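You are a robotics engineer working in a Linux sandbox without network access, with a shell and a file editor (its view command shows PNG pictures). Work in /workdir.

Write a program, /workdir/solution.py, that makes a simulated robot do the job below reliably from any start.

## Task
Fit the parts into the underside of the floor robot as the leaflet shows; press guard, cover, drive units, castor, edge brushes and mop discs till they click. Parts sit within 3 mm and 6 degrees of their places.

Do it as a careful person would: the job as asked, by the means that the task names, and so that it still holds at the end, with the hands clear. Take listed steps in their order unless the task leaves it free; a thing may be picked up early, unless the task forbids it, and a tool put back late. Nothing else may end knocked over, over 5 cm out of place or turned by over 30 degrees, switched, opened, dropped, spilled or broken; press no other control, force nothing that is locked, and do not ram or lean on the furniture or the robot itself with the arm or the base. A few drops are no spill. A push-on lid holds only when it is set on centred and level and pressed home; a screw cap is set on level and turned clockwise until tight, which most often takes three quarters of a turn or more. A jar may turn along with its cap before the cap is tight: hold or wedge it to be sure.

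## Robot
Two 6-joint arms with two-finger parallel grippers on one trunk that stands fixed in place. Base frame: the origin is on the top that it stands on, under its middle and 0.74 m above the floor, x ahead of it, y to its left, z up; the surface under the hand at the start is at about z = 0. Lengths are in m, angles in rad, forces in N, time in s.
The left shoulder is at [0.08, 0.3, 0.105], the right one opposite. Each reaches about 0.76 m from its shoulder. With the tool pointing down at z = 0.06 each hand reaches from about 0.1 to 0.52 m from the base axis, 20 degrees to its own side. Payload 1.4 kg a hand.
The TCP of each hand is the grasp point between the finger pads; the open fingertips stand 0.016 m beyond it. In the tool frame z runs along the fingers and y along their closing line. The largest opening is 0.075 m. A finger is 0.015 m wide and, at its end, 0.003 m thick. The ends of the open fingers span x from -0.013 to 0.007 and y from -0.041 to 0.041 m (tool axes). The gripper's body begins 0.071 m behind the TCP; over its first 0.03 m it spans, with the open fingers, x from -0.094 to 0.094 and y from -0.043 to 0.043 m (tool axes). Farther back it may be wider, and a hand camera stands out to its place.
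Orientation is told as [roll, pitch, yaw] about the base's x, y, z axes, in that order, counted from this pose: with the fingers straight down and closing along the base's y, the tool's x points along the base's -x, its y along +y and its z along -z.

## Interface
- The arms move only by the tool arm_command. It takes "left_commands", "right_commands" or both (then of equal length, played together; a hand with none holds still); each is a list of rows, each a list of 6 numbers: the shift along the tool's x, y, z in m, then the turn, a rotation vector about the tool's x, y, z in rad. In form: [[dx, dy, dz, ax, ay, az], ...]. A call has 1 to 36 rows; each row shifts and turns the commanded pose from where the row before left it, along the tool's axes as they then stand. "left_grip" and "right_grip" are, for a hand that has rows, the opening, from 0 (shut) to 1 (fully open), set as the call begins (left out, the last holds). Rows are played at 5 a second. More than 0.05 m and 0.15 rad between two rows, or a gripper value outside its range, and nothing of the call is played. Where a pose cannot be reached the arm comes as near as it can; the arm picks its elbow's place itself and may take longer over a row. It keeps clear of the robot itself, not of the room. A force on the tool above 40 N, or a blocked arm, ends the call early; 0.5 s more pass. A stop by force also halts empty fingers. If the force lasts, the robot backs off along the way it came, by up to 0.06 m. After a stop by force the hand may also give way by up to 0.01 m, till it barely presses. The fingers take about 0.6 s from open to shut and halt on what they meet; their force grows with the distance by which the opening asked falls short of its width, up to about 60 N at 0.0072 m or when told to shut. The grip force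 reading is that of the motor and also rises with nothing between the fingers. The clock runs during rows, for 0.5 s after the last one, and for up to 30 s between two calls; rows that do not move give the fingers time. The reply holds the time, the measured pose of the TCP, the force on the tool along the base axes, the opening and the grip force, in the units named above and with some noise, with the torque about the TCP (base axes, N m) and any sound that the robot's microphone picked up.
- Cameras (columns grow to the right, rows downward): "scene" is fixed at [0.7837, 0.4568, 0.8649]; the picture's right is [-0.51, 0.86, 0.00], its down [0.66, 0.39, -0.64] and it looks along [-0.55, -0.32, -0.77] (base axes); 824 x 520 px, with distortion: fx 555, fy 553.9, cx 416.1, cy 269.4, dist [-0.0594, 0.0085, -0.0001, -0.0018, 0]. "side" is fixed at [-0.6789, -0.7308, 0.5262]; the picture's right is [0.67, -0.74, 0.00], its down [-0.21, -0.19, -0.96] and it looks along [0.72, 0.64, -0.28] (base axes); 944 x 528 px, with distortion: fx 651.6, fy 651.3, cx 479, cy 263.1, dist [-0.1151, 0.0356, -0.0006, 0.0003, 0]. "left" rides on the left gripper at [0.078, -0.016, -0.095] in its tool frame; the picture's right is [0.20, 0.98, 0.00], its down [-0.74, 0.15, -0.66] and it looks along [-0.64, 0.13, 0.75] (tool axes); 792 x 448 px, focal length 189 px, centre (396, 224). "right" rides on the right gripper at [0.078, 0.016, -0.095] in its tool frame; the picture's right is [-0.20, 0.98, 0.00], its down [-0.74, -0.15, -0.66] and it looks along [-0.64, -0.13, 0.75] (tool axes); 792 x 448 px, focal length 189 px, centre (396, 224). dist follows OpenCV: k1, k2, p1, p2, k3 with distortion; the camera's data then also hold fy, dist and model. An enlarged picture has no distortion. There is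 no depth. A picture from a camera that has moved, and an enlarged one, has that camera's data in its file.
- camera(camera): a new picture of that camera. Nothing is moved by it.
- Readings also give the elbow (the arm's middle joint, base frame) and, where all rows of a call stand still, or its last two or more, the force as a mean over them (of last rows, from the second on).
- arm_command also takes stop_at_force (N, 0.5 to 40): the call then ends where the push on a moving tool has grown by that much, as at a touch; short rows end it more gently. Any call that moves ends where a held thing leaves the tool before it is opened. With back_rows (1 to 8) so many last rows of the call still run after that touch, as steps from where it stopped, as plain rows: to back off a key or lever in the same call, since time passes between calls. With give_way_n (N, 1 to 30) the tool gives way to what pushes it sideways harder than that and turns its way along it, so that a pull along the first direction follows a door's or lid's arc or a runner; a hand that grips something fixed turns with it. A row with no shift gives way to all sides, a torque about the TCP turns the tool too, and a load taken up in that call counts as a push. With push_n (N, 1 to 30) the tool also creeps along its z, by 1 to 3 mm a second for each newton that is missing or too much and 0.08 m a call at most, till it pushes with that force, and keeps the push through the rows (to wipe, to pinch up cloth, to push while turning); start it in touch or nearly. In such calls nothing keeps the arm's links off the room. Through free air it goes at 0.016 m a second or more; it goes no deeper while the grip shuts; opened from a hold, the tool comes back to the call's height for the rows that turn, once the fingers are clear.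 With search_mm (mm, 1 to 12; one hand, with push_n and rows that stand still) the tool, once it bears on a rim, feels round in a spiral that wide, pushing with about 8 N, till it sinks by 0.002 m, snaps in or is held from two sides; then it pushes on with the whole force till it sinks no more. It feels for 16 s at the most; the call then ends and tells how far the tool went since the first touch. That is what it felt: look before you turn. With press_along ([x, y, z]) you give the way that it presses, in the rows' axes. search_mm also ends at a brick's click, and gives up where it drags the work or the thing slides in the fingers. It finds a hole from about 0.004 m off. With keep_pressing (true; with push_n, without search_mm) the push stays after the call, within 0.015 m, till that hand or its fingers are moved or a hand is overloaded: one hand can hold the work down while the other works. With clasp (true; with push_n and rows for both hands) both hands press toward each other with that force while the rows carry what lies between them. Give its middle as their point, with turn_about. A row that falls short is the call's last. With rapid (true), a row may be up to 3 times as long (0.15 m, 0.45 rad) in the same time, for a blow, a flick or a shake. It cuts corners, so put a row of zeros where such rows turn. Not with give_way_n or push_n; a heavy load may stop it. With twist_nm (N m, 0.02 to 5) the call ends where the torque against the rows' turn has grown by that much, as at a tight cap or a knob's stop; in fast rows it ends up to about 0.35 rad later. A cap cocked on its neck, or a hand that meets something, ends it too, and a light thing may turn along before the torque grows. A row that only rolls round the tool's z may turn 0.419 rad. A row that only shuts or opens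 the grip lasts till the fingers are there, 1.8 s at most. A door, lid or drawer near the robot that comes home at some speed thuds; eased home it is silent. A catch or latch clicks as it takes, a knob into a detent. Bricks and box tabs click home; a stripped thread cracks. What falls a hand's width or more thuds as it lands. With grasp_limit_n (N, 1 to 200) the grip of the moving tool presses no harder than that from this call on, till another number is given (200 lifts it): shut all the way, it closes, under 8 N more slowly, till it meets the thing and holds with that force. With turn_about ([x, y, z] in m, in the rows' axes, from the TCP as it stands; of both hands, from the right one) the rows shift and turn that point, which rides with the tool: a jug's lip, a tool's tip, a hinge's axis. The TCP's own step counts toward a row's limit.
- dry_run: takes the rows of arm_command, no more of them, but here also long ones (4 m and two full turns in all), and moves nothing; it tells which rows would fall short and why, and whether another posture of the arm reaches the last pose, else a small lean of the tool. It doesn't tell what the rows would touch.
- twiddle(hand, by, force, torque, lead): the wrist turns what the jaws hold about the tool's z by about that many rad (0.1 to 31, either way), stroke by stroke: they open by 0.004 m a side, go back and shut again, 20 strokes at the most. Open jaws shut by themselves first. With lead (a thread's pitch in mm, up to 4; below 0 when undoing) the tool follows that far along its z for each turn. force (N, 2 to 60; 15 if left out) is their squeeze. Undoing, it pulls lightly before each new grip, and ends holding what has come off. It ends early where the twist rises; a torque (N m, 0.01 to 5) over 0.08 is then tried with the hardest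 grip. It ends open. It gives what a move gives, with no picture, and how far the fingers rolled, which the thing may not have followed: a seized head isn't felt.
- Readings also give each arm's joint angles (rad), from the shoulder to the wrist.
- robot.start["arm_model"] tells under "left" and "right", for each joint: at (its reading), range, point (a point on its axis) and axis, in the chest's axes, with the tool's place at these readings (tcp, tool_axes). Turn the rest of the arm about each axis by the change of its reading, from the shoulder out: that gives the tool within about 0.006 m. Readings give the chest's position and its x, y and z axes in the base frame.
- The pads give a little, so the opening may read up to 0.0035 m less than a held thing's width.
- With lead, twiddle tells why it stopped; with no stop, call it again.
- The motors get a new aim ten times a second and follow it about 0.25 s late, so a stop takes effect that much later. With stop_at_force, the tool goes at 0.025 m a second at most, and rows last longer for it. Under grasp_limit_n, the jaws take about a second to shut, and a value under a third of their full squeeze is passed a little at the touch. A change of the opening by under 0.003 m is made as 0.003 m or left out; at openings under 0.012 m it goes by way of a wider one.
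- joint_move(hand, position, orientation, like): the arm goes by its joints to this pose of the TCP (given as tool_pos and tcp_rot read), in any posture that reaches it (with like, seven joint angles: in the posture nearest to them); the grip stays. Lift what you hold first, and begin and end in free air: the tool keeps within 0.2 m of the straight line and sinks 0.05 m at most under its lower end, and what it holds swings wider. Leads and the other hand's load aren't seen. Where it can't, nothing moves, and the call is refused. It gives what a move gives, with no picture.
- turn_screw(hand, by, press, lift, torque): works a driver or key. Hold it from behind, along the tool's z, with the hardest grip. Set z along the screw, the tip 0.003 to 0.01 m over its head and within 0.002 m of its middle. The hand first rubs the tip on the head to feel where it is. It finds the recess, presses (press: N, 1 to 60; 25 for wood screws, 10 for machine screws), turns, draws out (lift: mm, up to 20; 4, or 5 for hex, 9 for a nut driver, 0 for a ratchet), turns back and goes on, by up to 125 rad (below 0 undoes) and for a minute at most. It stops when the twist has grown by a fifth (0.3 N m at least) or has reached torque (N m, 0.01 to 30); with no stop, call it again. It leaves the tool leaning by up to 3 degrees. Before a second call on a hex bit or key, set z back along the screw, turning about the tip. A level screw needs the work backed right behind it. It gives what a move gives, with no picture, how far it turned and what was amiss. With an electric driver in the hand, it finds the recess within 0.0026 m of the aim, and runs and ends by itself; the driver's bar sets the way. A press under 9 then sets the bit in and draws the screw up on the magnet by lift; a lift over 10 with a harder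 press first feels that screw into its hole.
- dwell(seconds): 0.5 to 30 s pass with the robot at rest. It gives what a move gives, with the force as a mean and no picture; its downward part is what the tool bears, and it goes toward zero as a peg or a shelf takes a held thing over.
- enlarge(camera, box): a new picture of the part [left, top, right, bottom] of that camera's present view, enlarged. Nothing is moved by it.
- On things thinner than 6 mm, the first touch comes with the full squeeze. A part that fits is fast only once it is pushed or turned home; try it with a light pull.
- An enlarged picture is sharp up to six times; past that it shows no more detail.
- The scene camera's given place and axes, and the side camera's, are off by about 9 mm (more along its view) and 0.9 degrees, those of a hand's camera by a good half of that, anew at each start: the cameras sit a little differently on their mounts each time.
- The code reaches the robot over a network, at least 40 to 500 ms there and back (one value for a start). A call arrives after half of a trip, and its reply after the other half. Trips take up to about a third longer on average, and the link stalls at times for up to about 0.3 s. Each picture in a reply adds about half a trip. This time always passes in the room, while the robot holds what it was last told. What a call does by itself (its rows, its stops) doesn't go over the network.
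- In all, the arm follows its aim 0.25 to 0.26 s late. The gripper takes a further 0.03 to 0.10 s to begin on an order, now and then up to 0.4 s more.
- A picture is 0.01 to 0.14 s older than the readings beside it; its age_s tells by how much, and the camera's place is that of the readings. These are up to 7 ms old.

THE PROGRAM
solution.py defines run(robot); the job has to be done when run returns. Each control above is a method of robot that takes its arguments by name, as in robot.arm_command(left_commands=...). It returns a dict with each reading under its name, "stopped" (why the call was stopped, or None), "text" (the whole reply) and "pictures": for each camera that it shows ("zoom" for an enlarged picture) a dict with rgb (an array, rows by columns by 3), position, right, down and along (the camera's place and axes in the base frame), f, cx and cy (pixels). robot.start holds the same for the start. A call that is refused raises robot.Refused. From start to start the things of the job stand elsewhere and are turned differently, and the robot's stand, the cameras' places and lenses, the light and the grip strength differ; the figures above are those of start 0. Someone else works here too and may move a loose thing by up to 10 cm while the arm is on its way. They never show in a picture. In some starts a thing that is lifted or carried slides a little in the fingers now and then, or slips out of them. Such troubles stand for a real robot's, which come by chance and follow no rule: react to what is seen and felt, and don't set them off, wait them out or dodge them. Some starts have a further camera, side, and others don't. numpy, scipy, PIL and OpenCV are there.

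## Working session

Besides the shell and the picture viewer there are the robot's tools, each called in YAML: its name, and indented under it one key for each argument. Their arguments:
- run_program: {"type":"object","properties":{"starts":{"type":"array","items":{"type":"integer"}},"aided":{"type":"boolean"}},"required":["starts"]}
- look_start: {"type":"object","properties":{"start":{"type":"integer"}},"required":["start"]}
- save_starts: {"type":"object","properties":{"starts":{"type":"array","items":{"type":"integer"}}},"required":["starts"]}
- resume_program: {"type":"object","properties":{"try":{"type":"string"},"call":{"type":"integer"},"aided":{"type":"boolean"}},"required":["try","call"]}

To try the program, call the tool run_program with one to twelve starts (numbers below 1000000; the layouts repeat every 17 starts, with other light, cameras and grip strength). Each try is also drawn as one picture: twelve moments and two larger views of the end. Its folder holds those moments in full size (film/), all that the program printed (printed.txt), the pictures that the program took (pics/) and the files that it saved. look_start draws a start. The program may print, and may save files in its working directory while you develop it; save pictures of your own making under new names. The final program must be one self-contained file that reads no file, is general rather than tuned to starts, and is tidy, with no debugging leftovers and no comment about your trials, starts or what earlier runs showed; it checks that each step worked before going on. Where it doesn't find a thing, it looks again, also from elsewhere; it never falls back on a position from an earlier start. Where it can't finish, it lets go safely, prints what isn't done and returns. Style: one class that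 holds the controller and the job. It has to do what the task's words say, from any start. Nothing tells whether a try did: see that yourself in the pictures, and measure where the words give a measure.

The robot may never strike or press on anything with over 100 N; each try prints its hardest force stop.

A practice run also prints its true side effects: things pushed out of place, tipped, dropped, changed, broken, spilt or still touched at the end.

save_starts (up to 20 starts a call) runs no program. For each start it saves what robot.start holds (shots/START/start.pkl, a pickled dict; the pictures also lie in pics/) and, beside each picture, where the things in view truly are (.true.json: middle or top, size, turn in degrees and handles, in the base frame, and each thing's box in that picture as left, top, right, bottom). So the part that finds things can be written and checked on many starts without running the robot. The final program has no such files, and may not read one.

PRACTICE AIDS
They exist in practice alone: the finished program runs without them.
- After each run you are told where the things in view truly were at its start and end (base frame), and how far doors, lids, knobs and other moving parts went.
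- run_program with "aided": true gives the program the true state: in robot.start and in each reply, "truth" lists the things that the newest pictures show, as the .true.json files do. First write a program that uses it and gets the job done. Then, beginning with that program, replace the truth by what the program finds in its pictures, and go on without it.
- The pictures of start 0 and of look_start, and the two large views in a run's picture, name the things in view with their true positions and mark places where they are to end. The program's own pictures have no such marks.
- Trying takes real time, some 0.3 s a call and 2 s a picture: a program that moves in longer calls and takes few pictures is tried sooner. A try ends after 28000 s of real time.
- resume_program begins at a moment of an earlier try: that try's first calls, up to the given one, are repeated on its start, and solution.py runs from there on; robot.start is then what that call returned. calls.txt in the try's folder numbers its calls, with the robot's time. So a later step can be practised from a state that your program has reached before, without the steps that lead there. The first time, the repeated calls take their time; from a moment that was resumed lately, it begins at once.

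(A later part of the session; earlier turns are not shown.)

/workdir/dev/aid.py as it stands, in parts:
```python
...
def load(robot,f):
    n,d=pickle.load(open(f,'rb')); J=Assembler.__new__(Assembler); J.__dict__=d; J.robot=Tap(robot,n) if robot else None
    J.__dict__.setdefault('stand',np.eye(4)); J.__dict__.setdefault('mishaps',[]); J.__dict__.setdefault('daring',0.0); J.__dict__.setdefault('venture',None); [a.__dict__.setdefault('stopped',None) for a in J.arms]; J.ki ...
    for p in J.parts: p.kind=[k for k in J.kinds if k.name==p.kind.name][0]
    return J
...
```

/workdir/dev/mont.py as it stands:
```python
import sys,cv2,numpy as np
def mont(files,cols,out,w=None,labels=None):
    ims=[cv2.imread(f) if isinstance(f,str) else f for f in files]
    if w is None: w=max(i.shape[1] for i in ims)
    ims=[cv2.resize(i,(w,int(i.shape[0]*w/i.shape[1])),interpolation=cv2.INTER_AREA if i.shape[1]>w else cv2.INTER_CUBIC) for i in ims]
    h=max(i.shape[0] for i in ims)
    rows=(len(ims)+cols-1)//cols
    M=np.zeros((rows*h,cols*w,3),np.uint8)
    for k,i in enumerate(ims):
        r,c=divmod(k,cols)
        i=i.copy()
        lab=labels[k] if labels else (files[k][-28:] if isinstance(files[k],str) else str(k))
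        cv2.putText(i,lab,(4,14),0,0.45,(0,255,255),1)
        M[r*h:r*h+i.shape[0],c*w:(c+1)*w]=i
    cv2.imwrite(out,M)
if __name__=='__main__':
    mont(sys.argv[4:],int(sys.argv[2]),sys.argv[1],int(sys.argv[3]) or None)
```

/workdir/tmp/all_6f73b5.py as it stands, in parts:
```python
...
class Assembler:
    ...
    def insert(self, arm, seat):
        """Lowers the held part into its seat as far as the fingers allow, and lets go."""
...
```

```bash
cd /workdir; R=runs/026_start142; sed -n '/^>> 424/,/^>> 560/p' $R/log.txt | cut -c1-190 | head -150 | grep -vE "^[0-9]+ enlarge"
```

```text
>> 424 drive unit left grip [ -0.   2.   1. -10.  -0.   0.] cost 0.0 total 1.1 from [240.  40.  12.] tilt 0 to seat
425 arm_command right_commands=25 z 243.4 F [0.4, 1.8, 0.4] op 0.0749 0.0  
426 arm_command right_commands=27 z 269.8 F [1.4, -0.1, 1.2] op 0.0749 0.0  
427 arm_command left_commands=14 z 222.4 F [-0.8, 0.4, -0.1] op 0.0749 0.1  
428 arm_command left_commands=25 z 100.0 F [0.4, 1.0, 2.0] op 0.0749 0.2  
429 arm_command left_commands=4 left_grip=0.6 z 98.8 F [0.0, 0.3, 1.4] op 0.0441 0.0  
    part q 0.42 c 0.67 e 0.51 s 0.42 n 149 [12.8  5.4  0.3  0.3  0.1  4. ]
    part q 0.43 c 0.68 e 0.53 s 0.46 n 113 [12.7  8.3  9.6  0.4 -2.4  5.4]
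>> 431 TROUBLE the drive unit is not where it was
checkpoint c431 431
432 arm_command left_commands=17 z 195.3 F [0.4, -0.3, 1.2] op 0.0441 0.0  
433 arm_command left_commands=4 left_grip=1.0 z 195.2 F [-0.2, -0.7, 0.4] op 0.0749 0.1  
    deck q 0.73 c 0.66 e 0.90 s 0.84 n 400 [-0.1 -1.4  0.2 -0.4  0.5 -0.4]
checkpoint c435 435
436 arm_command left_commands=36 z 163.7 F [-1.0, 0.7, -0.8] op 0.0749 0.1  
437 arm_command left_commands=15 z 200.0 F [-2.2, 0.4, -0.6] op 0.0749 0.1  
439 arm_command left_commands=10 z 181.2 F [1.4, -0.7, 1.0] op 0.0749 0.0  
>> 440 patch 0 [0.24 0.04 0.  ] 2 [('drive uni', 0.55)]
441 arm_command left_commands=25 z 141.9 F [-2.6, 2.6, -1.8] op 0.0749 0.1  
    confirm q 0.41 c 0.63 e 0.51 s 0.37 n 149 [-0.1  0.3 -1.6  7.7 -1.1  0.9]
443 arm_command left_commands=21 z 155.1 F [0.8, -0.6, 1.1] op 0.0749 0.0  
    confirm q 0.27 c 0.67 e 0.34 s 0.25 n 126 [ 2.8  2.2  8.4 -3.1  2.   2.2]
445 arm_command left_commands=31 z 156.1 F [-0.3, 2.2, -1.1] op 0.0749 0.1  
    confirm q 0.33 c 0.54 e 0.45 s 0.38 n 129 [ 5.3 -5.2 -4.8 -6.4  3.   7.1]
447 arm_command left_commands=17 z 232.6 F [1.2, -0.5, 1.9] op 0.0749 0.0  
449 arm_command left_commands=27 z 193.1 F [0.7, 1.7, -1.4] op 0.0749 0.0  
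>> 450 patch 1 [0.24 0.04 0.  ] 2 [('drive uni', 0.4)]
451 arm_command left_commands=25 z 150.5 F [-0.8, -0.5, 0.0] op 0.0749 0.1  
    confirm q 0.29 c 0.52 e 0.40 s 0.29 n 110 [ -3.6  -0.1   5.6   1.    9.4 -10.5]
453 arm_command left_commands=36 z 190.1 F [2.1, 0.0, 0.0] op 0.0749 0.0  
454 arm_command left_commands=13 z 209.2 F [2.3, 0.4, 0.2] op 0.0749 0.1  
455 arm_command left_commands=3 z 184.0 F [0.5, -0.2, 0.5] op 0.0749 0.1  
457 arm_command left_commands=10 z 260.6 F [-3.1, 0.0, -2.3] op 0.0749 0.1  
>> 458 patch 2 [0.34 0.09 0.  ] 2 [('drive uni', 0.37)]
459 arm_command left_commands=36 z 184.1 F [0.8, -2.8, 0.3] op 0.0749 0.2  
460 arm_command left_commands=8 z 195.7 F [0.2, -3.0, 1.1] op 0.0749 0.0  
    confirm q 0.47 c 0.54 e 0.64 s 0.52 n 149 [-2.5  0.5  5.6  2.5  0.4 -1.9]
462 arm_command left_commands=14 z 195.6 F [0.6, -1.2, 1.2] op 0.0749 0.1  
    confirm q 0.25 c 0.53 e 0.34 s 0.30 n 95 [-0.5  1.2  0.4 -3.  -0.2  1.6]
464 arm_command left_commands=36 z 166.7 F [-1.6, 0.2, -1.3] op 0.0749 0.1  
465 arm_command left_commands=16 z 186.3 F [-1.4, 0.4, -1.5] op 0.0749 0.0  
    confirm q 0.27 c 0.48 e 0.39 s 0.32 n 115 [ 1.3 -2.1  6.1  1.1  0.3  0.4]
467 arm_command left_commands=14 z 233.1 F [1.0, -0.4, 2.3] op 0.0749 0.0  
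468 arm_command left_commands=8 z 187.9 F [0.6, -0.9, 1.5] op 0.0749 0.1  
470 arm_command left_commands=32 z 195.0 F [-0.9, -0.9, -1.0] op 0.0749 0.1  
471 arm_command left_commands=5 z 142.6 F [0.2, -0.6, 0.6] op 0.0749 0.0  
>> 472 patch 3 [0.12 0.09 0.  ] 2 [('drive uni', 0.31)]
473 arm_command left_commands=12 z 244.2 F [0.0, -0.9, -1.8] op 0.0749 0.0  
474 arm_command left_commands=36 z 190.3 F [0.8, -0.7, 2.1] op 0.0749 0.0  
475 arm_command left_commands=8 z 188.4 F [-0.3, -0.1, 1.5] op 0.0749 0.2  
    confirm q 0.14 c 0.47 e 0.20 s 0.19 n 125 [ 3.7  1.  -2.6  3.4  2.1  3.6]
477 arm_command left_commands=23 z 263.9 F [-0.4, -0.5, -2.6] op 0.0749 0.1  
478 arm_command right_commands=26 z 135.5 F [-0.5, -0.3, 1.0] op 0.0749 0.0  
480 arm_command right_commands=36 z 261.6 F [-0.2, 0.2, -1.2] op 0.0749 0.1  
481 arm_command right_commands=3 z 263.8 F [-0.8, -0.2, -1.2] op 0.0749 0.0  
>> 482 patch 4 [ 0.34 -0.15  0.  ] 2 []
483 arm_command right_commands=20 z 159.9 F [0.2, -1.7, 1.1] op 0.0749 0.1  
485 arm_command right_commands=21 z 178.3 F [0.1, -1.2, -1.2] op 0.0749 0.0  
>> 486 patch 5 [ 0.12 -0.15  0.  ] 2 []
487 arm_command right_commands=27 z 266.3 F [-0.6, 1.8, -1.9] op 0.0749 0.1  
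488 arm_command left_commands=30 z 164.1 F [0.0, 1.5, 1.4] op 0.0749 0.0  
490 arm_command left_commands=36 z 181.3 F [0.6, 0.9, -0.3] op 0.0749 0.0  
491 arm_command left_commands=9 z 197.4 F [-0.1, 0.5, -0.1] op 0.0749 0.0  
492 arm_command left_commands=26 z 198.5 F [1.0, -0.1, 1.7] op 0.0749 0.1  
>> 493 patch 6 [0.34 0.33 0.  ] 2 [('drive uni', 0.49)]
494 arm_command left_commands=9 z 172.0 F [-1.9, -0.9, -1.6] op 0.0749 0.0  
    confirm q 0.73 c 0.69 e 0.88 s 0.85 n 55 [ 7.4 -5.  -7.  -0.6 -0.4 -1.1]
>> 495 found drive unit [351. 318.  50.] 3 0.73
checkpoint c495 495
>> 495 drive unit left grip [  1. -11.   4.   0.   5.  -0.] cost 4.3 total 12.8 from [351. 318.  50.] tilt 3 to [120.  80.   0.] tilt 0
496 arm_command left_commands=6 z 263.7 F [-0.6, -0.3, -1.2] op 0.0749 0.1  
497 arm_command left_commands=28 z 138.1 F [-2.5, 0.3, -1.3] op 0.0749 0.1  
498 arm_command left_commands=4 left_grip=0.704 z 138.1 F [-1.3, 0.5, -0.8] op 0.053 0.1  
    part q 0.61 c 0.50 e 0.86 s 0.89 n 37 [-1.3 -1.5 -0.6 -1.1  0.6 -1. ]
500 arm_command left_commands=7 z 114.2 F [-0.1, -0.5, 1.5] op 0.053 0.0  
    part q 0.53 c 0.37 e 0.87 s 0.87 n 41 [ 0.4 -1.8 -0.5  0.1  0.  -0.1]
502 arm_command left_commands=7 z 88.1 F [-1.1, 0.7, 2.7] op 0.053 0.0  
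503 arm_command left_commands=3 z 88.1 F [-2.2, 2.2, 4.3] op 0.0526 0.0  
504 arm_command left_commands=3 z 88.1 F [-2.0, 2.8, 4.8] op 0.0526 0.0  
505 arm_command left_commands=3 z 88.1 F [-3.0, 4.6, 5.4] op 0.0526 0.1  
506 arm_command left_commands=4 grasp_limit_n=45.0 left_grip=0.0 z 88.6 F [-3.4, 3.3, 5.3] op 0.0429 39.6  
507 arm_command left_commands=10 z 133.2 F [-1.1, -0.6, -1.4] op 0.0172 39.8  heard: pop
>> 507 TROUBLE the drive unit is not held as it should be
checkpoint c507 507
508 arm_command left_commands=4 left_grip=0.0 z 133.3 F [-3.2, -0.9, -2.3] op 0.0172 39.0  
509 arm_command left_commands=7 z 162.1 F [-2.4, -0.8, -2.8] op 0.0172 39.8  
510 arm_command left_commands=4 z 135.8 F [1.6, 0.2, 15.8] op 0.0172 39.9  
    part q 0.48 c 0.63 e 0.60 s 0.51 n 84 [-1.4  0.4 -1.   0.2  3.8 -0.5]
    part q 0.58 c 0.65 e 0.72 s 0.76 n 80 [ -3.3   0.8 -15.6   0.9 -12.5  -1.1]
513 arm_command left_commands=8 z 135.1 F [0.0, 0.1, 15.1] op 0.0172 39.6  
514 arm_command left_commands=3 z 134.1 F [4.5, 1.6, 23.6] op 0.0172 39.3  
515 arm_command left_commands=3 z 133.1 F [6.3, 1.0, 25.8] op 0.0172 39.4  
516 arm_command left_commands=3 z 133.1 F [7.0, -0.3, 28.0] op 0.0172 39.1  
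517 arm_command left_commands=5 z 126.9 F [-2.9, -0.5, 29.8] op 0.0175 41.4  
518 arm_command left_commands=4 left_grip=0.353 z 125.9 F [3.1, 0.5, 5.5] op 0.0265 2.0 stopped in row 1 (left hand): the force on the tool passed its limit at 40 N (the readings are from af
519 arm_command left_commands=10 z 125.9 F [3.7, 0.1, 6.5] op 0.0265 1.5  left hand out of reach, approached as far as the arm can: row 1 (row 1: joint 4 at its end (1 is at the shoulder); s
520 arm_command left_commands=34 z 125.9 F [3.3, -0.5, 6.2] op 0.0265 1.7  left hand out of reach, approached as far as the arm can: row 1 (row 1: joint 4 at its end (1 is at the shoulder); 
521 arm_command left_commands=34 z 125.9 F [3.5, 0.2, 7.0] op 0.0265 1.9  left hand out of reach, approached as far as the arm can: row 1 (row 1: joint 4 at its end (1 is at the shoulder); s
522 arm_command left_commands=34 z 125.9 F [3.7, 0.6, 6.1] op 0.0265 2.3  left hand out of reach, approached as far as the arm can: row 1 (row 1: joint 4 at its end (1 is at the shoulder); s
523 arm_command left_commands=13 z 125.9 F [3.7, -0.3, 7.0] op 0.0265 2.0  left hand out of reach, approached as far as the arm can: row 1 (row 1: joint 4 at its end (1 is at the shoulder); 
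524 arm_command left_commands=13 z 125.9 F [3.3, 0.4, 6.2] op 0.0265 1.4  left hand out of reach, approached as far as the arm can: row 1 (row 1: joint 4 at its end (1 is at the shoulder); s
525 arm_command left_commands=13 z 125.9 F [2.9, 0.3, 7.6] op 0.0265 1.7  left hand out of reach, approached as far as the arm can: row 1 (row 1: joint 4 at its end (1 is at the shoulder); s
526 arm_command left_commands=17 z 125.9 F [3.9, 0.4, 6.0] op 0.0265 1.8  left hand out of reach, approached as far as the arm can: row 1 (row 1: joint 4 at its end (1 is at the shoulder); s
527 arm_command left_commands=17 z 125.9 F [3.5, -0.5, 6.4] op 0.0265 1.7  left hand out of reach, approached as far as the arm can: row 1 (row 1: joint 4 at its end (1 is at the shoulder); 
528 arm_command left_commands=17 z 125.9 F [3.6, -0.4, 6.8] op 0.0265 1.6  left hand out of reach, approached as far as the arm can: row 1 (row 1: joint 4 at its end (1 is at the shoulder); 
529 arm_command left_commands=30 z 125.9 F [3.3, 0.4, 6.1] op 0.0265 2.3  left hand out of reach, approached as far as the arm can: row 1 (row 1: joint 4 at its end (1 is at the shoulder); s
530 arm_command left_commands=30 z 125.9 F [3.4, -0.3, 5.5] op 0.0265 1.2  left hand out of reach, approached as far as the arm can: row 1 (row 1: joint 4 at its end (1 is at the shoulder); 
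531 arm_command left_commands=30 z 125.9 F [3.3, 0.1, 5.7] op 0.0265 1.8  left hand out of reach, approached as far as the arm can: row 1 (row 1: joint 4 at its end (1 is at the shoulder); s
532 arm_command left_commands=17 z 125.9 F [3.1, 0.1, 5.8] op 0.0265 1.5  left hand out of reach, approached as far as the arm can: row 1 (row 1: joint 4 at its end (1 is at the shoulder); s
533 arm_command left_commands=17 z 125.9 F [3.1, 0.9, 6.2] op 0.0265 1.7  left hand out of reach, approached as far as the arm can: row 1 (row 1: joint 4 at its end (1 is at the shoulder); s
534 arm_command left_commands=17 z 125.9 F [2.4, 0.0, 5.8] op 0.0265 1.2  left hand out of reach, approached as far as the arm can: row 1 (row 1: joint 4 at its end (1 is at the shoulder); s
535 arm_command left_commands=36 z 125.9 F [2.9, -0.3, 5.7] op 0.0265 1.1  left hand out of reach, approached as far as the arm can: row 1 (row 1: joint 4 at its end (1 is at the shoulder); 
536 arm_command left_commands=36 z 125.9 F [3.1, 0.1, 4.8] op 0.0265 0.9  left hand out of reach, approached as far as the arm can: row 1 (row 1: joint 4 at its end (1 is at the shoulder); s
537 arm_command left_commands=36 z 125.9 F [3.5, 0.5, 5.2] op 0.0265 1.6  left hand out of reach, approached as far as the arm can: row 1 (row 1: joint 4 at its end (1 is at the shoulder); s
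538 arm_command left_commands=17 z 125.9 F [3.5, -0.6, 6.4] op 0.0265 1.1  left hand out of reach, approached as far as the arm can: row 1 (row 1: joint 4 at its end (1 is at the shoulder); 
539 arm_command left_commands=17 z 125.9 F [2.6, 0.0, 6.1] op 0.0265 1.6  left hand out of reach, approached as far as the arm can: row 1 (row 1: joint 4 at its end (1 is at the shoulder); s
540 arm_command left_commands=17 z 125.9 F [2.2, 0.4, 5.4] op 0.0265 1.6  left hand out of reach, approached as far as the arm can: row 1 (row 1: joint 4 at its end (1 is at the shoulder); s
541 arm_command left_commands=24 z 125.9 F [2.8, 0.6, 5.2] op 0.0265 1.7  left hand out of reach, approached as far as the arm can: row 1 (row 1: joint 4 at its end (1 is at the shoulder); s
542 arm_command left_commands=24 z 125.9 F [2.9, -0.5, 5.6] op 0.0265 1.3  left hand out of reach, approached as far as the arm can: row 1 (row 1: joint 4 at its end (1 is at the shoulder); 
```

```bash
cd /workdir; grep -E "^25[12] " runs/026_start148/log.txt | cut -c1-600; grep -E "^(518|519|520|560) " runs/026_start142/log.txt | cut -c1-700; grep -ho "out of reach.*" runs/02*/log.txt | sed -E 's/[0-9]+\.[0-9]+/N/g; s/rows? [0-9]+/row K/g' | cut -c1-200 | sort | uniq -c | sort -rn | head -20; cat dev/src/e_arm.py
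```

```text
251 arm_command right_commands=7 z 39.9 F [-0.3, -0.3, 0.8] op 0.0617 0.1  right hand out of reach, approached as far as the arm can: row 5 (row 5: the arm would meet the robot's body; short by 0.005 m and 0.0 rad)
252 arm_command right_commands=3 z 39.8 F [-0.2, 0.4, 0.8] op 0.0617 0.1  right hand out of reach, approached as far as the arm can: row 1 (row 1: the arm would meet the robot's body; short by 0.005 m and 0.017 rad)
518 arm_command left_commands=4 left_grip=0.353 z 125.9 F [3.1, 0.5, 5.5] op 0.0265 2.0 stopped in row 1 (left hand): the force on the tool passed its limit at 40 N (the readings are from after the stop); the commanded pose is now the measured one stops so far: 1, the hardest at 40 N
519 arm_command left_commands=10 z 125.9 F [3.7, 0.1, 6.5] op 0.0265 1.5  left hand out of reach, approached as far as the arm can: row 1 (row 1: joint 4 at its end (1 is at the shoulder); short by 0.019 m and 0.052 rad) | stops so far: 1, the hardest at 40 N
520 arm_command left_commands=34 z 125.9 F [3.3, -0.5, 6.2] op 0.0265 1.7  left hand out of reach, approached as far as the arm can: row 1 (row 1: joint 4 at its end (1 is at the shoulder); short by 0.007 m and 0.052 rad) | stops so far: 1, the hardest at 40 N
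560 arm_command left_commands=17 z 126.0 F [2.8, -0.6, 6.1] op 0.0265 0.9  left hand out of reach, approached as far as the arm can: row 1 (row 1: joint 4 at its end (1 is at the shoulder); short by 0.006 m and 0.052 rad) | stops so far: 1, the hardest at 40 N
    512 out of reach, approached as far as the arm can: row K (row K: joint 4 at its end (1 is at the shoulder); short by N m and N rad) | stops so far: 1, the hardest at 40 N
    171 out of reach, approached as far as the arm can: row K (row K: the arm would meet the robot's body; short by N m and N rad)
     37 out of reach, approached as far as the arm can: row K (row K: joint 6 at its end (1 is at the shoulder); short by N m and N rad)
     12 out of reach, approached as far as the arm can: row K (row K: joint 4 at its end (1 is at the shoulder); short by N m and N rad)
      3 out of reach, approached as far as the arm can: row K (row K: joint 4, 6 at its end (1 is at the shoulder); short by N m and N rad)
      2 out of reach, approached as far as the arm can: row K (row K: the arm would meet the other arm; short by N m and N rad)


# ---------------------------------------------------------------- arms

JOINT_LIMITS = np.array([[-2.583, -1.535, 0.035, -1.535, 0.035, -2.059],
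                         [3.019, 2.059, 3.054, 1.535, 3.106, 2.059]])
WRIST = np.array([-0.044, 0.0, -0.1663])
FULL_OPENING = 75 * MM
UPPER_ARM, FOREARM, KINK = 0.264, np.hypot(0.245, 0.06), np.arctan2(0.06, 0.245)
ERROR_SIGMAS = np.r_[0.04, 0.02, 0.02, 0.04, 0.04, 0.04,    # joint zeros
                     0.03, 0.03, 0.012,                     # place of the shoulder
                     [0.004] * 3, [0.007] * 3,              # camera mount
                     [0.008] * 3]                           # sag of the three pitch joints


def links(side, q):
    """Poses of the six links and of the tool, for one or many sets of joint angles."""
    offsets = [(0.06, 0.3 * side, 0), (0.02, 0, 0.105), (0, 0, UPPER_ARM), (-0.06, 0, 0.245), (0, 0, 0.074), (0, 0, 0)]
    axes = [-side * Z_AXIS, Y_AXIS, Y_AXIS, Y_AXIS, -side * X_AXIS, Y_AXIS]
    frames, frame = [], np.eye(4)
    for angle, offset, axis in zip(np.moveaxis(q, -1, 0), offsets, axes):
        frame = frame @ shift(*offset) @ spin(angle, axis)
        frames.append(frame)
    return frames + [frame @ spin(side * np.pi / 2, X_AXIS) @ shift(*-WRIST)]


def joint_angles(side, tools):
    """Elbow-up joint angles for tool poses, and how far they are from any limit (rad)."""
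    x, y, z = np.moveaxis(carry(tools, WRIST) - [0.06, 0.3 * side, 0.105], -1, 0)
    heading = np.arctan2(y, x)
    local = spin(-heading)[..., :3, :3] @ tools[..., :3, :3]
    yaw = np.arccos(np.clip(-side * local[..., 1, 2], -1, 1))
    pitch = np.arctan2(local[..., 0, 2], local[..., 2, 2]) % (2 * np.pi)
    normal = np.stack([np.cos(pitch), 0 * pitch, -np.sin(pitch)], -1)
    roll = np.arctan2(side * np.sum(normal * local[..., 1], -1), np.sum(normal * local[..., 0], -1))
    out, up = np.hypot(x, y) - 0.02 - 0.074 * np.sin(pitch), z - 0.074 * np.cos(pitch)
    stretch = (out ** 2 + up ** 2 - UPPER_ARM ** 2 - FOREARM ** 2) / (2 * UPPER_ARM * FOREARM)
    bend = np.arccos(np.clip(stretch, -1, 1))
    shoulder = np.arctan2(out, up) - np.arctan2(FOREARM * np.sin(bend), UPPER_ARM + FOREARM * np.cos(bend))
    q = np.stack([-side * heading, shoulder, bend + KINK, pitch - shoulder - bend - KINK, yaw, roll], -1)
    slack = np.minimum(q - JOINT_LIMITS[0], JOINT_LIMITS[1] - q).min(-1)
    return q, np.minimum(slack, np.minimum((bend - 0.35) / 3, np.sin(yaw) - 0.3))


def bending(q, errors):
    """How far the true joint angles are from the read ones."""
    fore = q[..., 1] + q[..., 2] - KINK
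    levers = np.stack([np.sin(q[..., 1]), np.sin(fore), np.sin(fore + KINK + q[..., 3])], -1)
    torques = np.cumsum(levers[..., ::-1] * [0.3, 0.5, 0.7], -1)[..., ::-1]
    return errors[:6] + np.insert(torques * errors[15:], [0, 3, 3], 0.0, axis=-1)


def true_links(arm, q, errors=None):
    errors = arm.errors if errors is None else errors
    return [shift(*errors[6:9]) @ frame for frame in links(arm.side, q + bending(q, errors))]


def true_tool(arm, q):
    return true_links(arm, q)[-1]


def mount(arm, errors=None):
    """The camera's pose in the tool's axes."""
    errors = arm.errors if errors is None else errors
    return nudge(arm.given_mount, errors[9:15])


def true_camera(arm, q, errors=None):
    return true_links(arm, q, errors)[-1] @ mount(arm, errors)


def solve(arm, tools):
    """The joint readings at which the tool truly has these poses, and their slack."""
    bent, slack = joint_angles(arm.side, shift(*-arm.errors[6:9]) @ tools)
    q = bent - bending(bent - bending(bent, arm.errors), arm.errors)
    return q, np.minimum(slack, np.minimum(q - JOINT_LIMITS[0], JOINT_LIMITS[1] - q).min(-1))


def camera_jacobian(arm, q, point):
    """How a point that is fixed to the camera moves and turns with the arm's errors."""
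    camera = true_camera(arm, q)
    pivot = carry(inverse(camera), point)
    return np.stack([gap(camera, true_camera(arm, q, arm.errors + step), pivot) / 1e-6
                     for step in 1e-6 * np.eye(len(arm.errors))], 1)


def calibrate(arm):
    """Fits the arm's errors to the camera poses that its pictures gave."""
    readings = np.array([s.q for s in arm.sightings])
    cameras = np.array([s.camera for s in arm.sightings])
    weights = np.array([s.weight for s in arm.sightings])

    def misfit(errors):
        steps = (weights @ gap(cameras, true_camera(arm, readings, errors))[..., None])[..., 0]
        return np.r_[(steps / (1 + (norm(steps)[:, None] / 4) ** 2) ** 0.25).ravel(), errors / ERROR_SIGMAS]

    best = least_squares(misfit, arm.errors, x_scale=ERROR_SIGMAS)
    arm.errors, arm.covariance = best.x, np.linalg.inv(best.jac.T @ best.jac)


def rows_through(start, poses):
    """Rows for arm_command that lead from start through the poses."""
    steps = inverse(np.concatenate([[start], poses[:-1]])) @ poses
    return np.c_[steps[:, :3, 3], rotvec(steps[:, :3, :3])]


# ---------------------------------------------------------------- room for the arms

def bulk(length, width, low, high, x=0.0, y=0.0, rounded=0.0):
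    """An obstacle (in mm): a box whose upright edges may be rounded."""
    return Record(pose=shift(x * MM, y * MM, (low + high) / 2 * MM), rounded=rounded * MM,
                  half=np.array([length, width, high - low]) * MM / 2)


def drum(radius, low, high, x=0.0, y=0.0):
    return bulk(2 * radius, 2 * radius, low, high, x, y, radius)


def placed(bulks, place):
    return [Record(pose=place @ b.pose, half=b.half, rounded=b.rounded) for b in bulks]


def distance(points, body):
    local = np.abs((points - body.pose[:3, 3]) @ body.pose[:3, :3]) - body.half
    flat = local[:, :2] + body.rounded
    outside = np.c_[norm(np.maximum(flat, 0)) + np.minimum(flat.max(1), 0) - body.rounded, local[:, 2]]
    return norm(np.maximum(outside, 0)) + np.minimum(outside.max(1), 0)


def clearances(centres, radii, bulks, enough=0.03):
    """For each ball, the gap to the table or the nearest obstacle, up to what is enough."""
    points, radii = centres.reshape(-1, 3), np.broadcast_to(radii, centres.shape[:-1]).ravel()
    gaps = np.minimum(points[:, 2] - radii, enough)
    x, y, z = np.ascontiguousarray(points.T)
    reach = radii + enough
    for body in bulks:
        middle, size = body.pose[:3, 3], np.abs(body.pose[:3, :3]) @ body.half
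        near = np.flatnonzero(z - reach < middle[2] + size[2])
        for along, axis in ((y, 1), (x, 0)):
            near = near[np.abs(along[near] - middle[axis]) < size[axis] + reach[near]]
        gaps[near] = np.minimum(gaps[near], distance(points[near], body) - radii[near])
    return gaps.reshape(centres.shape[:-1])


def finger_balls():
    """Balls (x, y, z, radius) that fill a finger whose inner face is y = 0."""
    balls = []
    for z, count in ((14.5, 3), (10, 3), (4, 3), (-3, 3), (-11, 4), (-21, 4), (-33, 4), (-47, 4), (-58, 4)):
        radius = np.interp(z, [-50, -12, 16], [12.5, 4, 1.4])
        back = np.interp(z, [-60, -38, -10, 12, 16], [-88, -50, -26, -7, -5.5])
        balls += [(x, radius, z, radius) for x in np.linspace(back + radius, 5.5 - radius, count)]
    return np.array(balls) * MM


FINGER_BALLS = finger_balls()
PALM_BALLS = MM * np.array(
    [(x, y, -93, 22) for x in (-72, -44, -16) for y in (-21, 21)]
    + [(x, y, -77, 6) for x in (-88, 0) for y in (-40, 0, 40)]
    + [(-44, 0, -128, 35), (-44, 0, -166, 38), (15, 0, -130, 14), (45, 0, -119, 14)])
LINK_BALLS = {1: [(0, 0, z, 42) for z in (190, 264)], 2: [(-60, 0, z, 38) for z in (40, 110, 180, 245)],
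              3: [(-40, 0, 74, 45), (-65, 0, 74, 38)]}


def arm_balls(arm, q, opening, load=()):
    """Centres and radii of balls that fill the arm; the fingers come first, then the load."""
    frames = true_links(arm, q)
    jaw = pose(position=np.multiply.outer(opening / 2, Y_AXIS))
    hand = np.vstack([np.reshape(load, (-1, 4)), PALM_BALLS,
                      np.r_[arm.given_mount[:3, 3] + [7 * MM, 0, -9 * MM], 19 * MM]])
    groups = [(frames[-1] @ np.diag([1, side, 1, 1]) @ jaw, FINGER_BALLS) for side in (1, -1)]
    groups += [(frames[-1], hand)] + [(frames[k], np.array(balls) * MM) for k, balls in LINK_BALLS.items()]
    return (np.concatenate([carry(frame, balls[:, :3]) for frame, balls in groups], -2),
            np.concatenate([balls[:, 3] for _, balls in groups]))


def arm_bulks(arm, q):
    """The arm as obstacles for the other one, which the robot keeps well away from it."""
    centres, radii = arm_balls(arm, q, FULL_OPENING)
    centres = np.vstack([centres, carry(true_links(arm, q)[1], np.outer((0.06, 0.125), Z_AXIS))])
    return [placed([drum(r + 18, -r - 18, r + 18)], shift(*centre))[0]
            for centre, r in zip(centres, np.r_[radii / MM, 42, 42]) if r > 12]
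```

```bash
cd /workdir; R=runs/026_start142; ls $R | grep -E "^v04[0-4]"; python dev/mont.py tmp/m.png 3 600 $R/v041[0-9]_part.jpg $R/v042[0-9]_part.jpg $R/v043[01]_part.jpg $R/v044[0-9]_confirm.jpg | tail -1; sed -n '/^>> 399/,/^>> 424/p' $R/log.txt | cut -c1-150
```

```text
v0402_part.jpg
v0405_part.jpg
v0408_part.jpg
v0413_part.jpg
v0417_part.jpg
v0430_part.jpg
v0431_part.jpg
v0435_deck.jpg
v0442_confirm.jpg
v0444_confirm.jpg
v0446_confirm.jpg
>> 399 drive unit right grip [ 8.  0. -5. 39. 39. 84.] cost 0.4 total 5.2 from [472.  30.  28.] tilt 92 to [240.  40.  12.] tilt 0
400 arm_command left_commands=14 z 261.6 F [0.5, -1.1, -1.0] op 0.0749 0.0  
401 arm_command right_commands=30 z 89.0 F [-0.9, -0.7, -0.1] op 0.0749 0.1  
402 enlarge camera=right box=[229  35 533 207]  
    part q 0.55 c 0.51 e 0.77 s 0.63 n 113 [-3.7  1.7 -4.6 -0.3  0.6  1.1]
403 arm_command right_commands=7 z 67.3 F [0.1, 0.4, 0.5] op 0.0749 0.0  
404 arm_command right_commands=3 z 63.2 F [-0.1, -0.4, 0.4] op 0.0749 0.0  
405 enlarge camera=right box=[270  89 502 220]  
    part q 0.55 c 0.49 e 0.78 s 0.61 n 113 [ 0.1 -0.5  0.9 -1.9  1.4 -0.4]
406 arm_command right_commands=3 z 70.3 F [-2.3, -1.8, -1.2] op 0.0749 0.2  
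407 arm_command right_commands=3 z 63.9 F [-1.9, -1.5, -1.0] op 0.0749 0.0  
408 enlarge camera=right box=[272  90 501 220]  
    part q 0.52 c 0.47 e 0.77 s 0.61 n 113 [-0.3  0.3 -0.5  0.5 -0.3 -0.1]
409 arm_command right_commands=7 z 41.9 F [-0.2, 0.0, 1.1] op 0.0749 0.1  
410 arm_command right_commands=3 z 38.2 F [-0.1, -0.6, 0.3] op 0.0749 0.1  
411 arm_command right_commands=4 grasp_limit_n=45.0 right_grip=0.0 z 38.2 F [-0.5, -0.9, 2.1] op 0.0706 39.8  
412 arm_command right_commands=10 z 72.9 F [-0.7, -0.1, -2.8] op 0.0706 40.2  
413 enlarge camera=right box=[281 125 504 251]  
    part q 0.54 c 0.49 e 0.77 s 0.65 n 99 [-0.7 -0.1  0.3 -0.1  0.1 -1.3]
414 arm_command right_commands=22 z 205.3 F [0.9, 0.4, -2.8] op 0.0706 39.6  
415 arm_command right_commands=13 z 161.7 F [0.8, 0.2, -0.4] op 0.0706 40.2  
416 arm_command right_commands=8 z 62.7 F [0.9, -2.1, -0.9] op 0.0706 39.8  
417 enlarge camera=right box=[282 126 504 252]  
    part q 0.52 c 0.46 e 0.77 s 0.63 n 100 [ 0.2  0.   0.3 -0.5  0.7  0.1]
418 arm_command right_commands=6 z 59.9 F [-4.6, -0.8, 7.6] op 0.0706 40.3  
419 arm_command right_commands=3 z 58.7 F [-7.4, -2.0, 11.4] op 0.0706 40.3  
420 arm_command right_commands=3 z 58.3 F [-5.2, -1.9, 11.8] op 0.0706 39.8  
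421 arm_command right_commands=3 z 58.4 F [-5.0, -1.6, 10.1] op 0.0706 39.9  
422 arm_command right_commands=5 z 58.5 F [-5.9, -0.9, 10.0] op 0.0706 39.8  
423 arm_command right_commands=4 right_grip=1.0 z 51.7 F [-3.2, -3.2, 10.9] op 0.0745 0.0  
424 arm_command right_commands=10 z 95.4 F [-0.2, 0.0, -0.3] op 0.0749 0.0  
checkpoint c424 424
>> 424 drive unit left grip [ -0.   2.   1. -10.  -0.   0.] cost 0.0 total 1.1 from [240.  40.  12.] tilt 0 to seat[ WARN:0@0.017] global loadsave.cpp:275 findDecoder imread_('runs/026_start142/v042[0-9]_part.jpg'): can't open/read file: check file path/integrity
Traceback (most recent call last):
  File "/workdir/dev/mont.py", line 17, in <module>
    mont(sys.argv[4:],int(sys.argv[2]),sys.argv[1],int(sys.argv[3]) or None)
    ~~~~^^^^^^^^^^^^^^^^^^^^^^^^^^^^^^^^^^^^^^^^^^^^^^^^^^^^^^^^^^^^^^^^^^^^
  File "/workdir/dev/mont.py", line 5, in mont
    ims=[cv2.resize(i,(w,int(i.shape[0]*w/i.shape[1])),interpolation=cv2.INTER_AREA if i.shape[1]>w else cv2.INTER_CUBIC) for i in ims]
                             ^^^^^^^
AttributeError: 'NoneType' object has no attribute 'shape'
```

```bash
cd /workdir; R=runs/026_start142; python dev/mont.py tmp/m.png 3 600 $R/v0402_part.jpg $R/v0408_part.jpg $R/v041[37]_part.jpg $R/v043[01]_part.jpg $R/v044[0-9]_confirm.jpg | tail -1
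```

```text
(no output)
```

View /workdir/tmp/m.png

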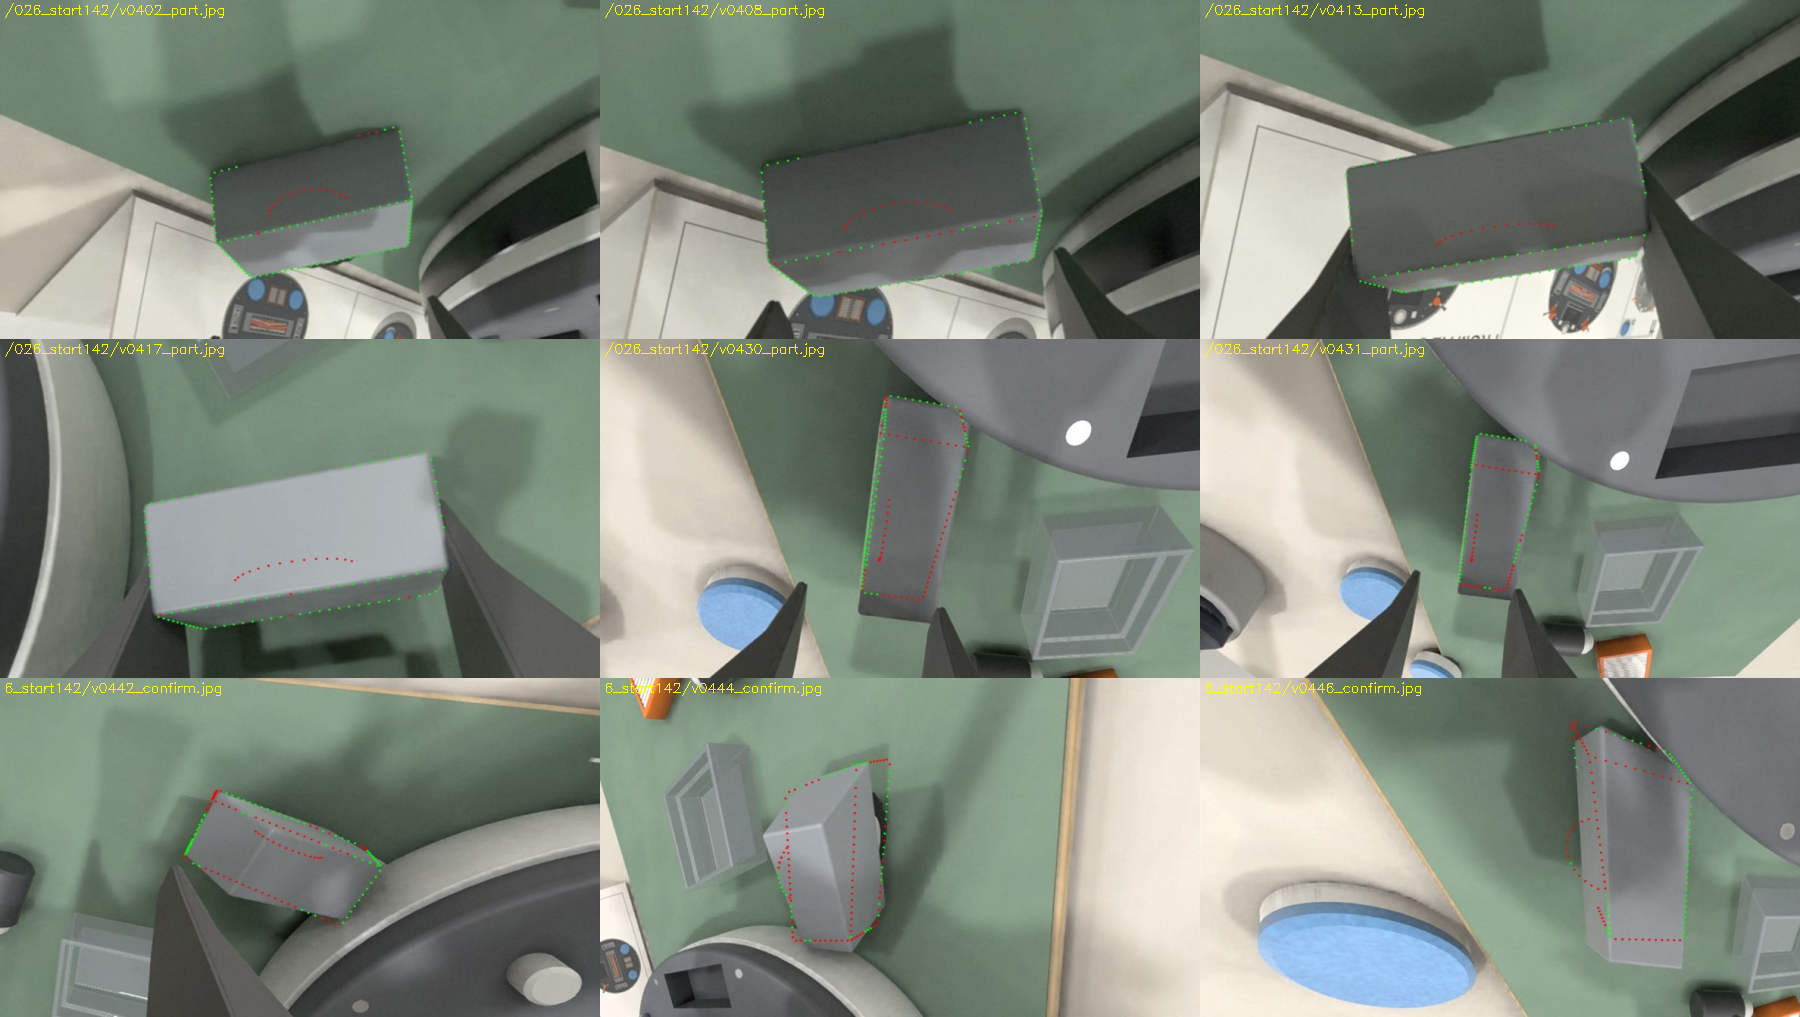

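```bash
cd /workdir; ls runs/026_start142/c5*.pkl runs/026_start142/c6*.pkl | head; python - <<E
import sys; sys.path.insert(0,'dev')
from aid import *
np.set_printoptions(precision=3,suppress=True,linewidth=150)
for c in sorted(glob.glob('runs/026_start142/c5*.pkl'))[:4]:
    J=load(None,c); a=J.arms[0]; print(c,a.q,a.aim,a.adrift)
print(JOINT_LIMITS)
import pickle
s=pickle.load(open('shots/0/start.pkl','rb')); print([j['range'] for j in s['arm_model']['left']['joints']] if 'joints' in s['arm_model']['left'] else s['arm_model']['left'])
E
grep -E "found" runs/026_start142/log.txt | head -14; grep -E "^>>.*patch" runs/026_start142/log.txt | head -8 | cut -c1-260
```

```text
runs/026_start142/c507.pkl
runs/026_start142/c546.pkl
runs/026_start142/c574.pkl
runs/026_start142/c602.pkl
runs/026_start142/c61.pkl
runs/026_start142/c630.pkl
runs/026_start142/c658.pkl
runs/026_start142/c686.pkl
runs/026_start142/c507.pkl [-0.034  0.256  1.507  1.397  1.535 -0.046] [-0.03   0.265  1.493  1.415  1.551 -0.041] False
runs/026_start142/c546.pkl [0.003 0.43  1.36  1.576 1.625 0.017] [0.003 0.43  1.36  1.576 1.625 0.017] True
runs/026_start142/c574.pkl [0.003 0.427 1.363 1.575 1.626 0.015] [0.003 0.427 1.363 1.575 1.626 0.015] True
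[[-2.583 -1.535  0.035 -1.535  0.035 -2.059]
 [ 3.019  2.059  3.054  1.535  3.106  2.059]]
{'at': [0.01082, 0.43773, 0.0, 1.33919, 1.37811, 1.55491, 0.01484], 'range': [[-2.58309, 3.01942], [-1.53589, 2.05949], [0.0, 0.0], [0.03491, 3.05433], [-1.53589, 1.53589], [0.03491, 3.10669], [-2.05949, 2.05949]], 'point': [[0.06, 0.3, -0.0409], [0.08, 0.2998, 0.0], [0.08, 0.2998, 0.0], [0.1919, 0.2985, 0.2391], [0.444, 0.2958, 0.2477], [0.4825, 0.2954, 0.1732], [0.4425, 0.2953, 0.1384]], 'axis': [[0.0, 0.0, -1.0], [0.0109, 0.9999, 0.0], [0.0, 0.0, 0.0], [0.0109, 0.9999, 0.0], [0.0109, 0.9999, 0.0], [0.9999, -0.0109, -0.0134], [0.0136, 0.0157, 0.9998]], 'slides': [False, False, False, False, False, False, False], 'tcp': [0.3967, 0.293, 0.0081], 'tool_axes': [[-0.9999, -0.0039, 0.0136], [-0.0041, 0.9999, -0.0157], [-0.0136, -0.0157, -0.9998]]}
>> 131 found edge brush [305. 538.   9.] 1 0.77
>> 131 found roller guard [387. 478.   5.] 3 0.75
>> 131 found castor [278. -76.  27.] 91 0.73
>> 131 found edge brush [164. 564.   1.] 13 0.7
>> 131 found mop disc [ 171. -137.   13.] 14 0.66
>> 131 found battery [314. 443.   6.] 1 0.66
>> 131 found drive unit [ 511. -138.   23.] 91 0.66
>> 131 found filter [ 362. -127.   13.] 1 0.64
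>> 131 found battery cover [143. 441.   5.] 6 0.63
>> 131 found dust box [341.  -7.  12.] 5 0.61
>> 131 found mop disc [147. -18.   0.] 6 0.61
>> 131 found brush roller [508. 528.   9.] 8 0.61
>> 131 found drive unit [472.  30.  27.] 92 0.57
>> 495 found drive unit [351. 318.  50.] 3 0.73
>> 69 patch 0 [0.35 0.57 0.  ] 2 [('edge brus', 0.77), ('roller gu', 0.75), ('battery', 0.66)]
>> 78 patch 1 [ 0.34 -0.15  0.  ] 2 [('edge brus', 0.77), ('roller gu', 0.75), ('castor', 0.73), ('battery', 0.66), ('filter', 0.64)]
>> 84 patch 2 [0.34 0.09 0.  ] 2 [('edge brus', 0.77), ('roller gu', 0.75), ('castor', 0.73), ('battery', 0.66), ('filter', 0.64), ('dust box', 0.61), ('drive uni', 0.49)]
>> 89 patch 3 [0.34 0.33 0.  ] 2 [('edge brus', 0.77), ('roller gu', 0.75), ('castor', 0.73), ('battery', 0.66), ('filter', 0.64), ('dust box', 0.61), ('drive uni', 0.49)]
>> 94 patch 4 [0.13 0.57 0.  ] 2 [('edge brus', 0.77), ('roller gu', 0.75), ('castor', 0.73), ('edge brus', 0.7), ('battery', 0.66), ('filter', 0.64), ('battery c', 0.63), ('dust box', 0.61), ('drive uni', 0.49)]
>> 101 patch 5 [ 0.12 -0.15  0.  ] 2 [('edge brus', 0.77), ('roller gu', 0.75), ('castor', 0.73), ('edge brus', 0.7), ('mop disc', 0.66), ('battery', 0.66), ('filter', 0.64), ('battery c', 0.63), ('dust box', 0.61), ('mop disc', 0.61), ('drive uni', 0.49)]
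>> 107 patch 6 [0.12 0.09 0.  ] 2 [('edge brus', 0.77), ('roller gu', 0.75), ('castor', 0.73), ('edge brus', 0.7), ('mop disc', 0.66), ('battery', 0.66), ('filter', 0.64), ('battery c', 0.63), ('dust box', 0.61), ('mop disc', 0.61), ('drive uni', 0.49)]
>> 112 patch 7 [0.12 0.33 0.  ] 2 [('edge brus', 0.77), ('roller gu', 0.75), ('castor', 0.73), ('edge brus', 0.7), ('mop disc', 0.66), ('battery', 0.66), ('filter', 0.64), ('battery c', 0.63), ('dust box', 0.61), ('mop disc', 0.61), ('drive uni', 0.49), ('driv
```

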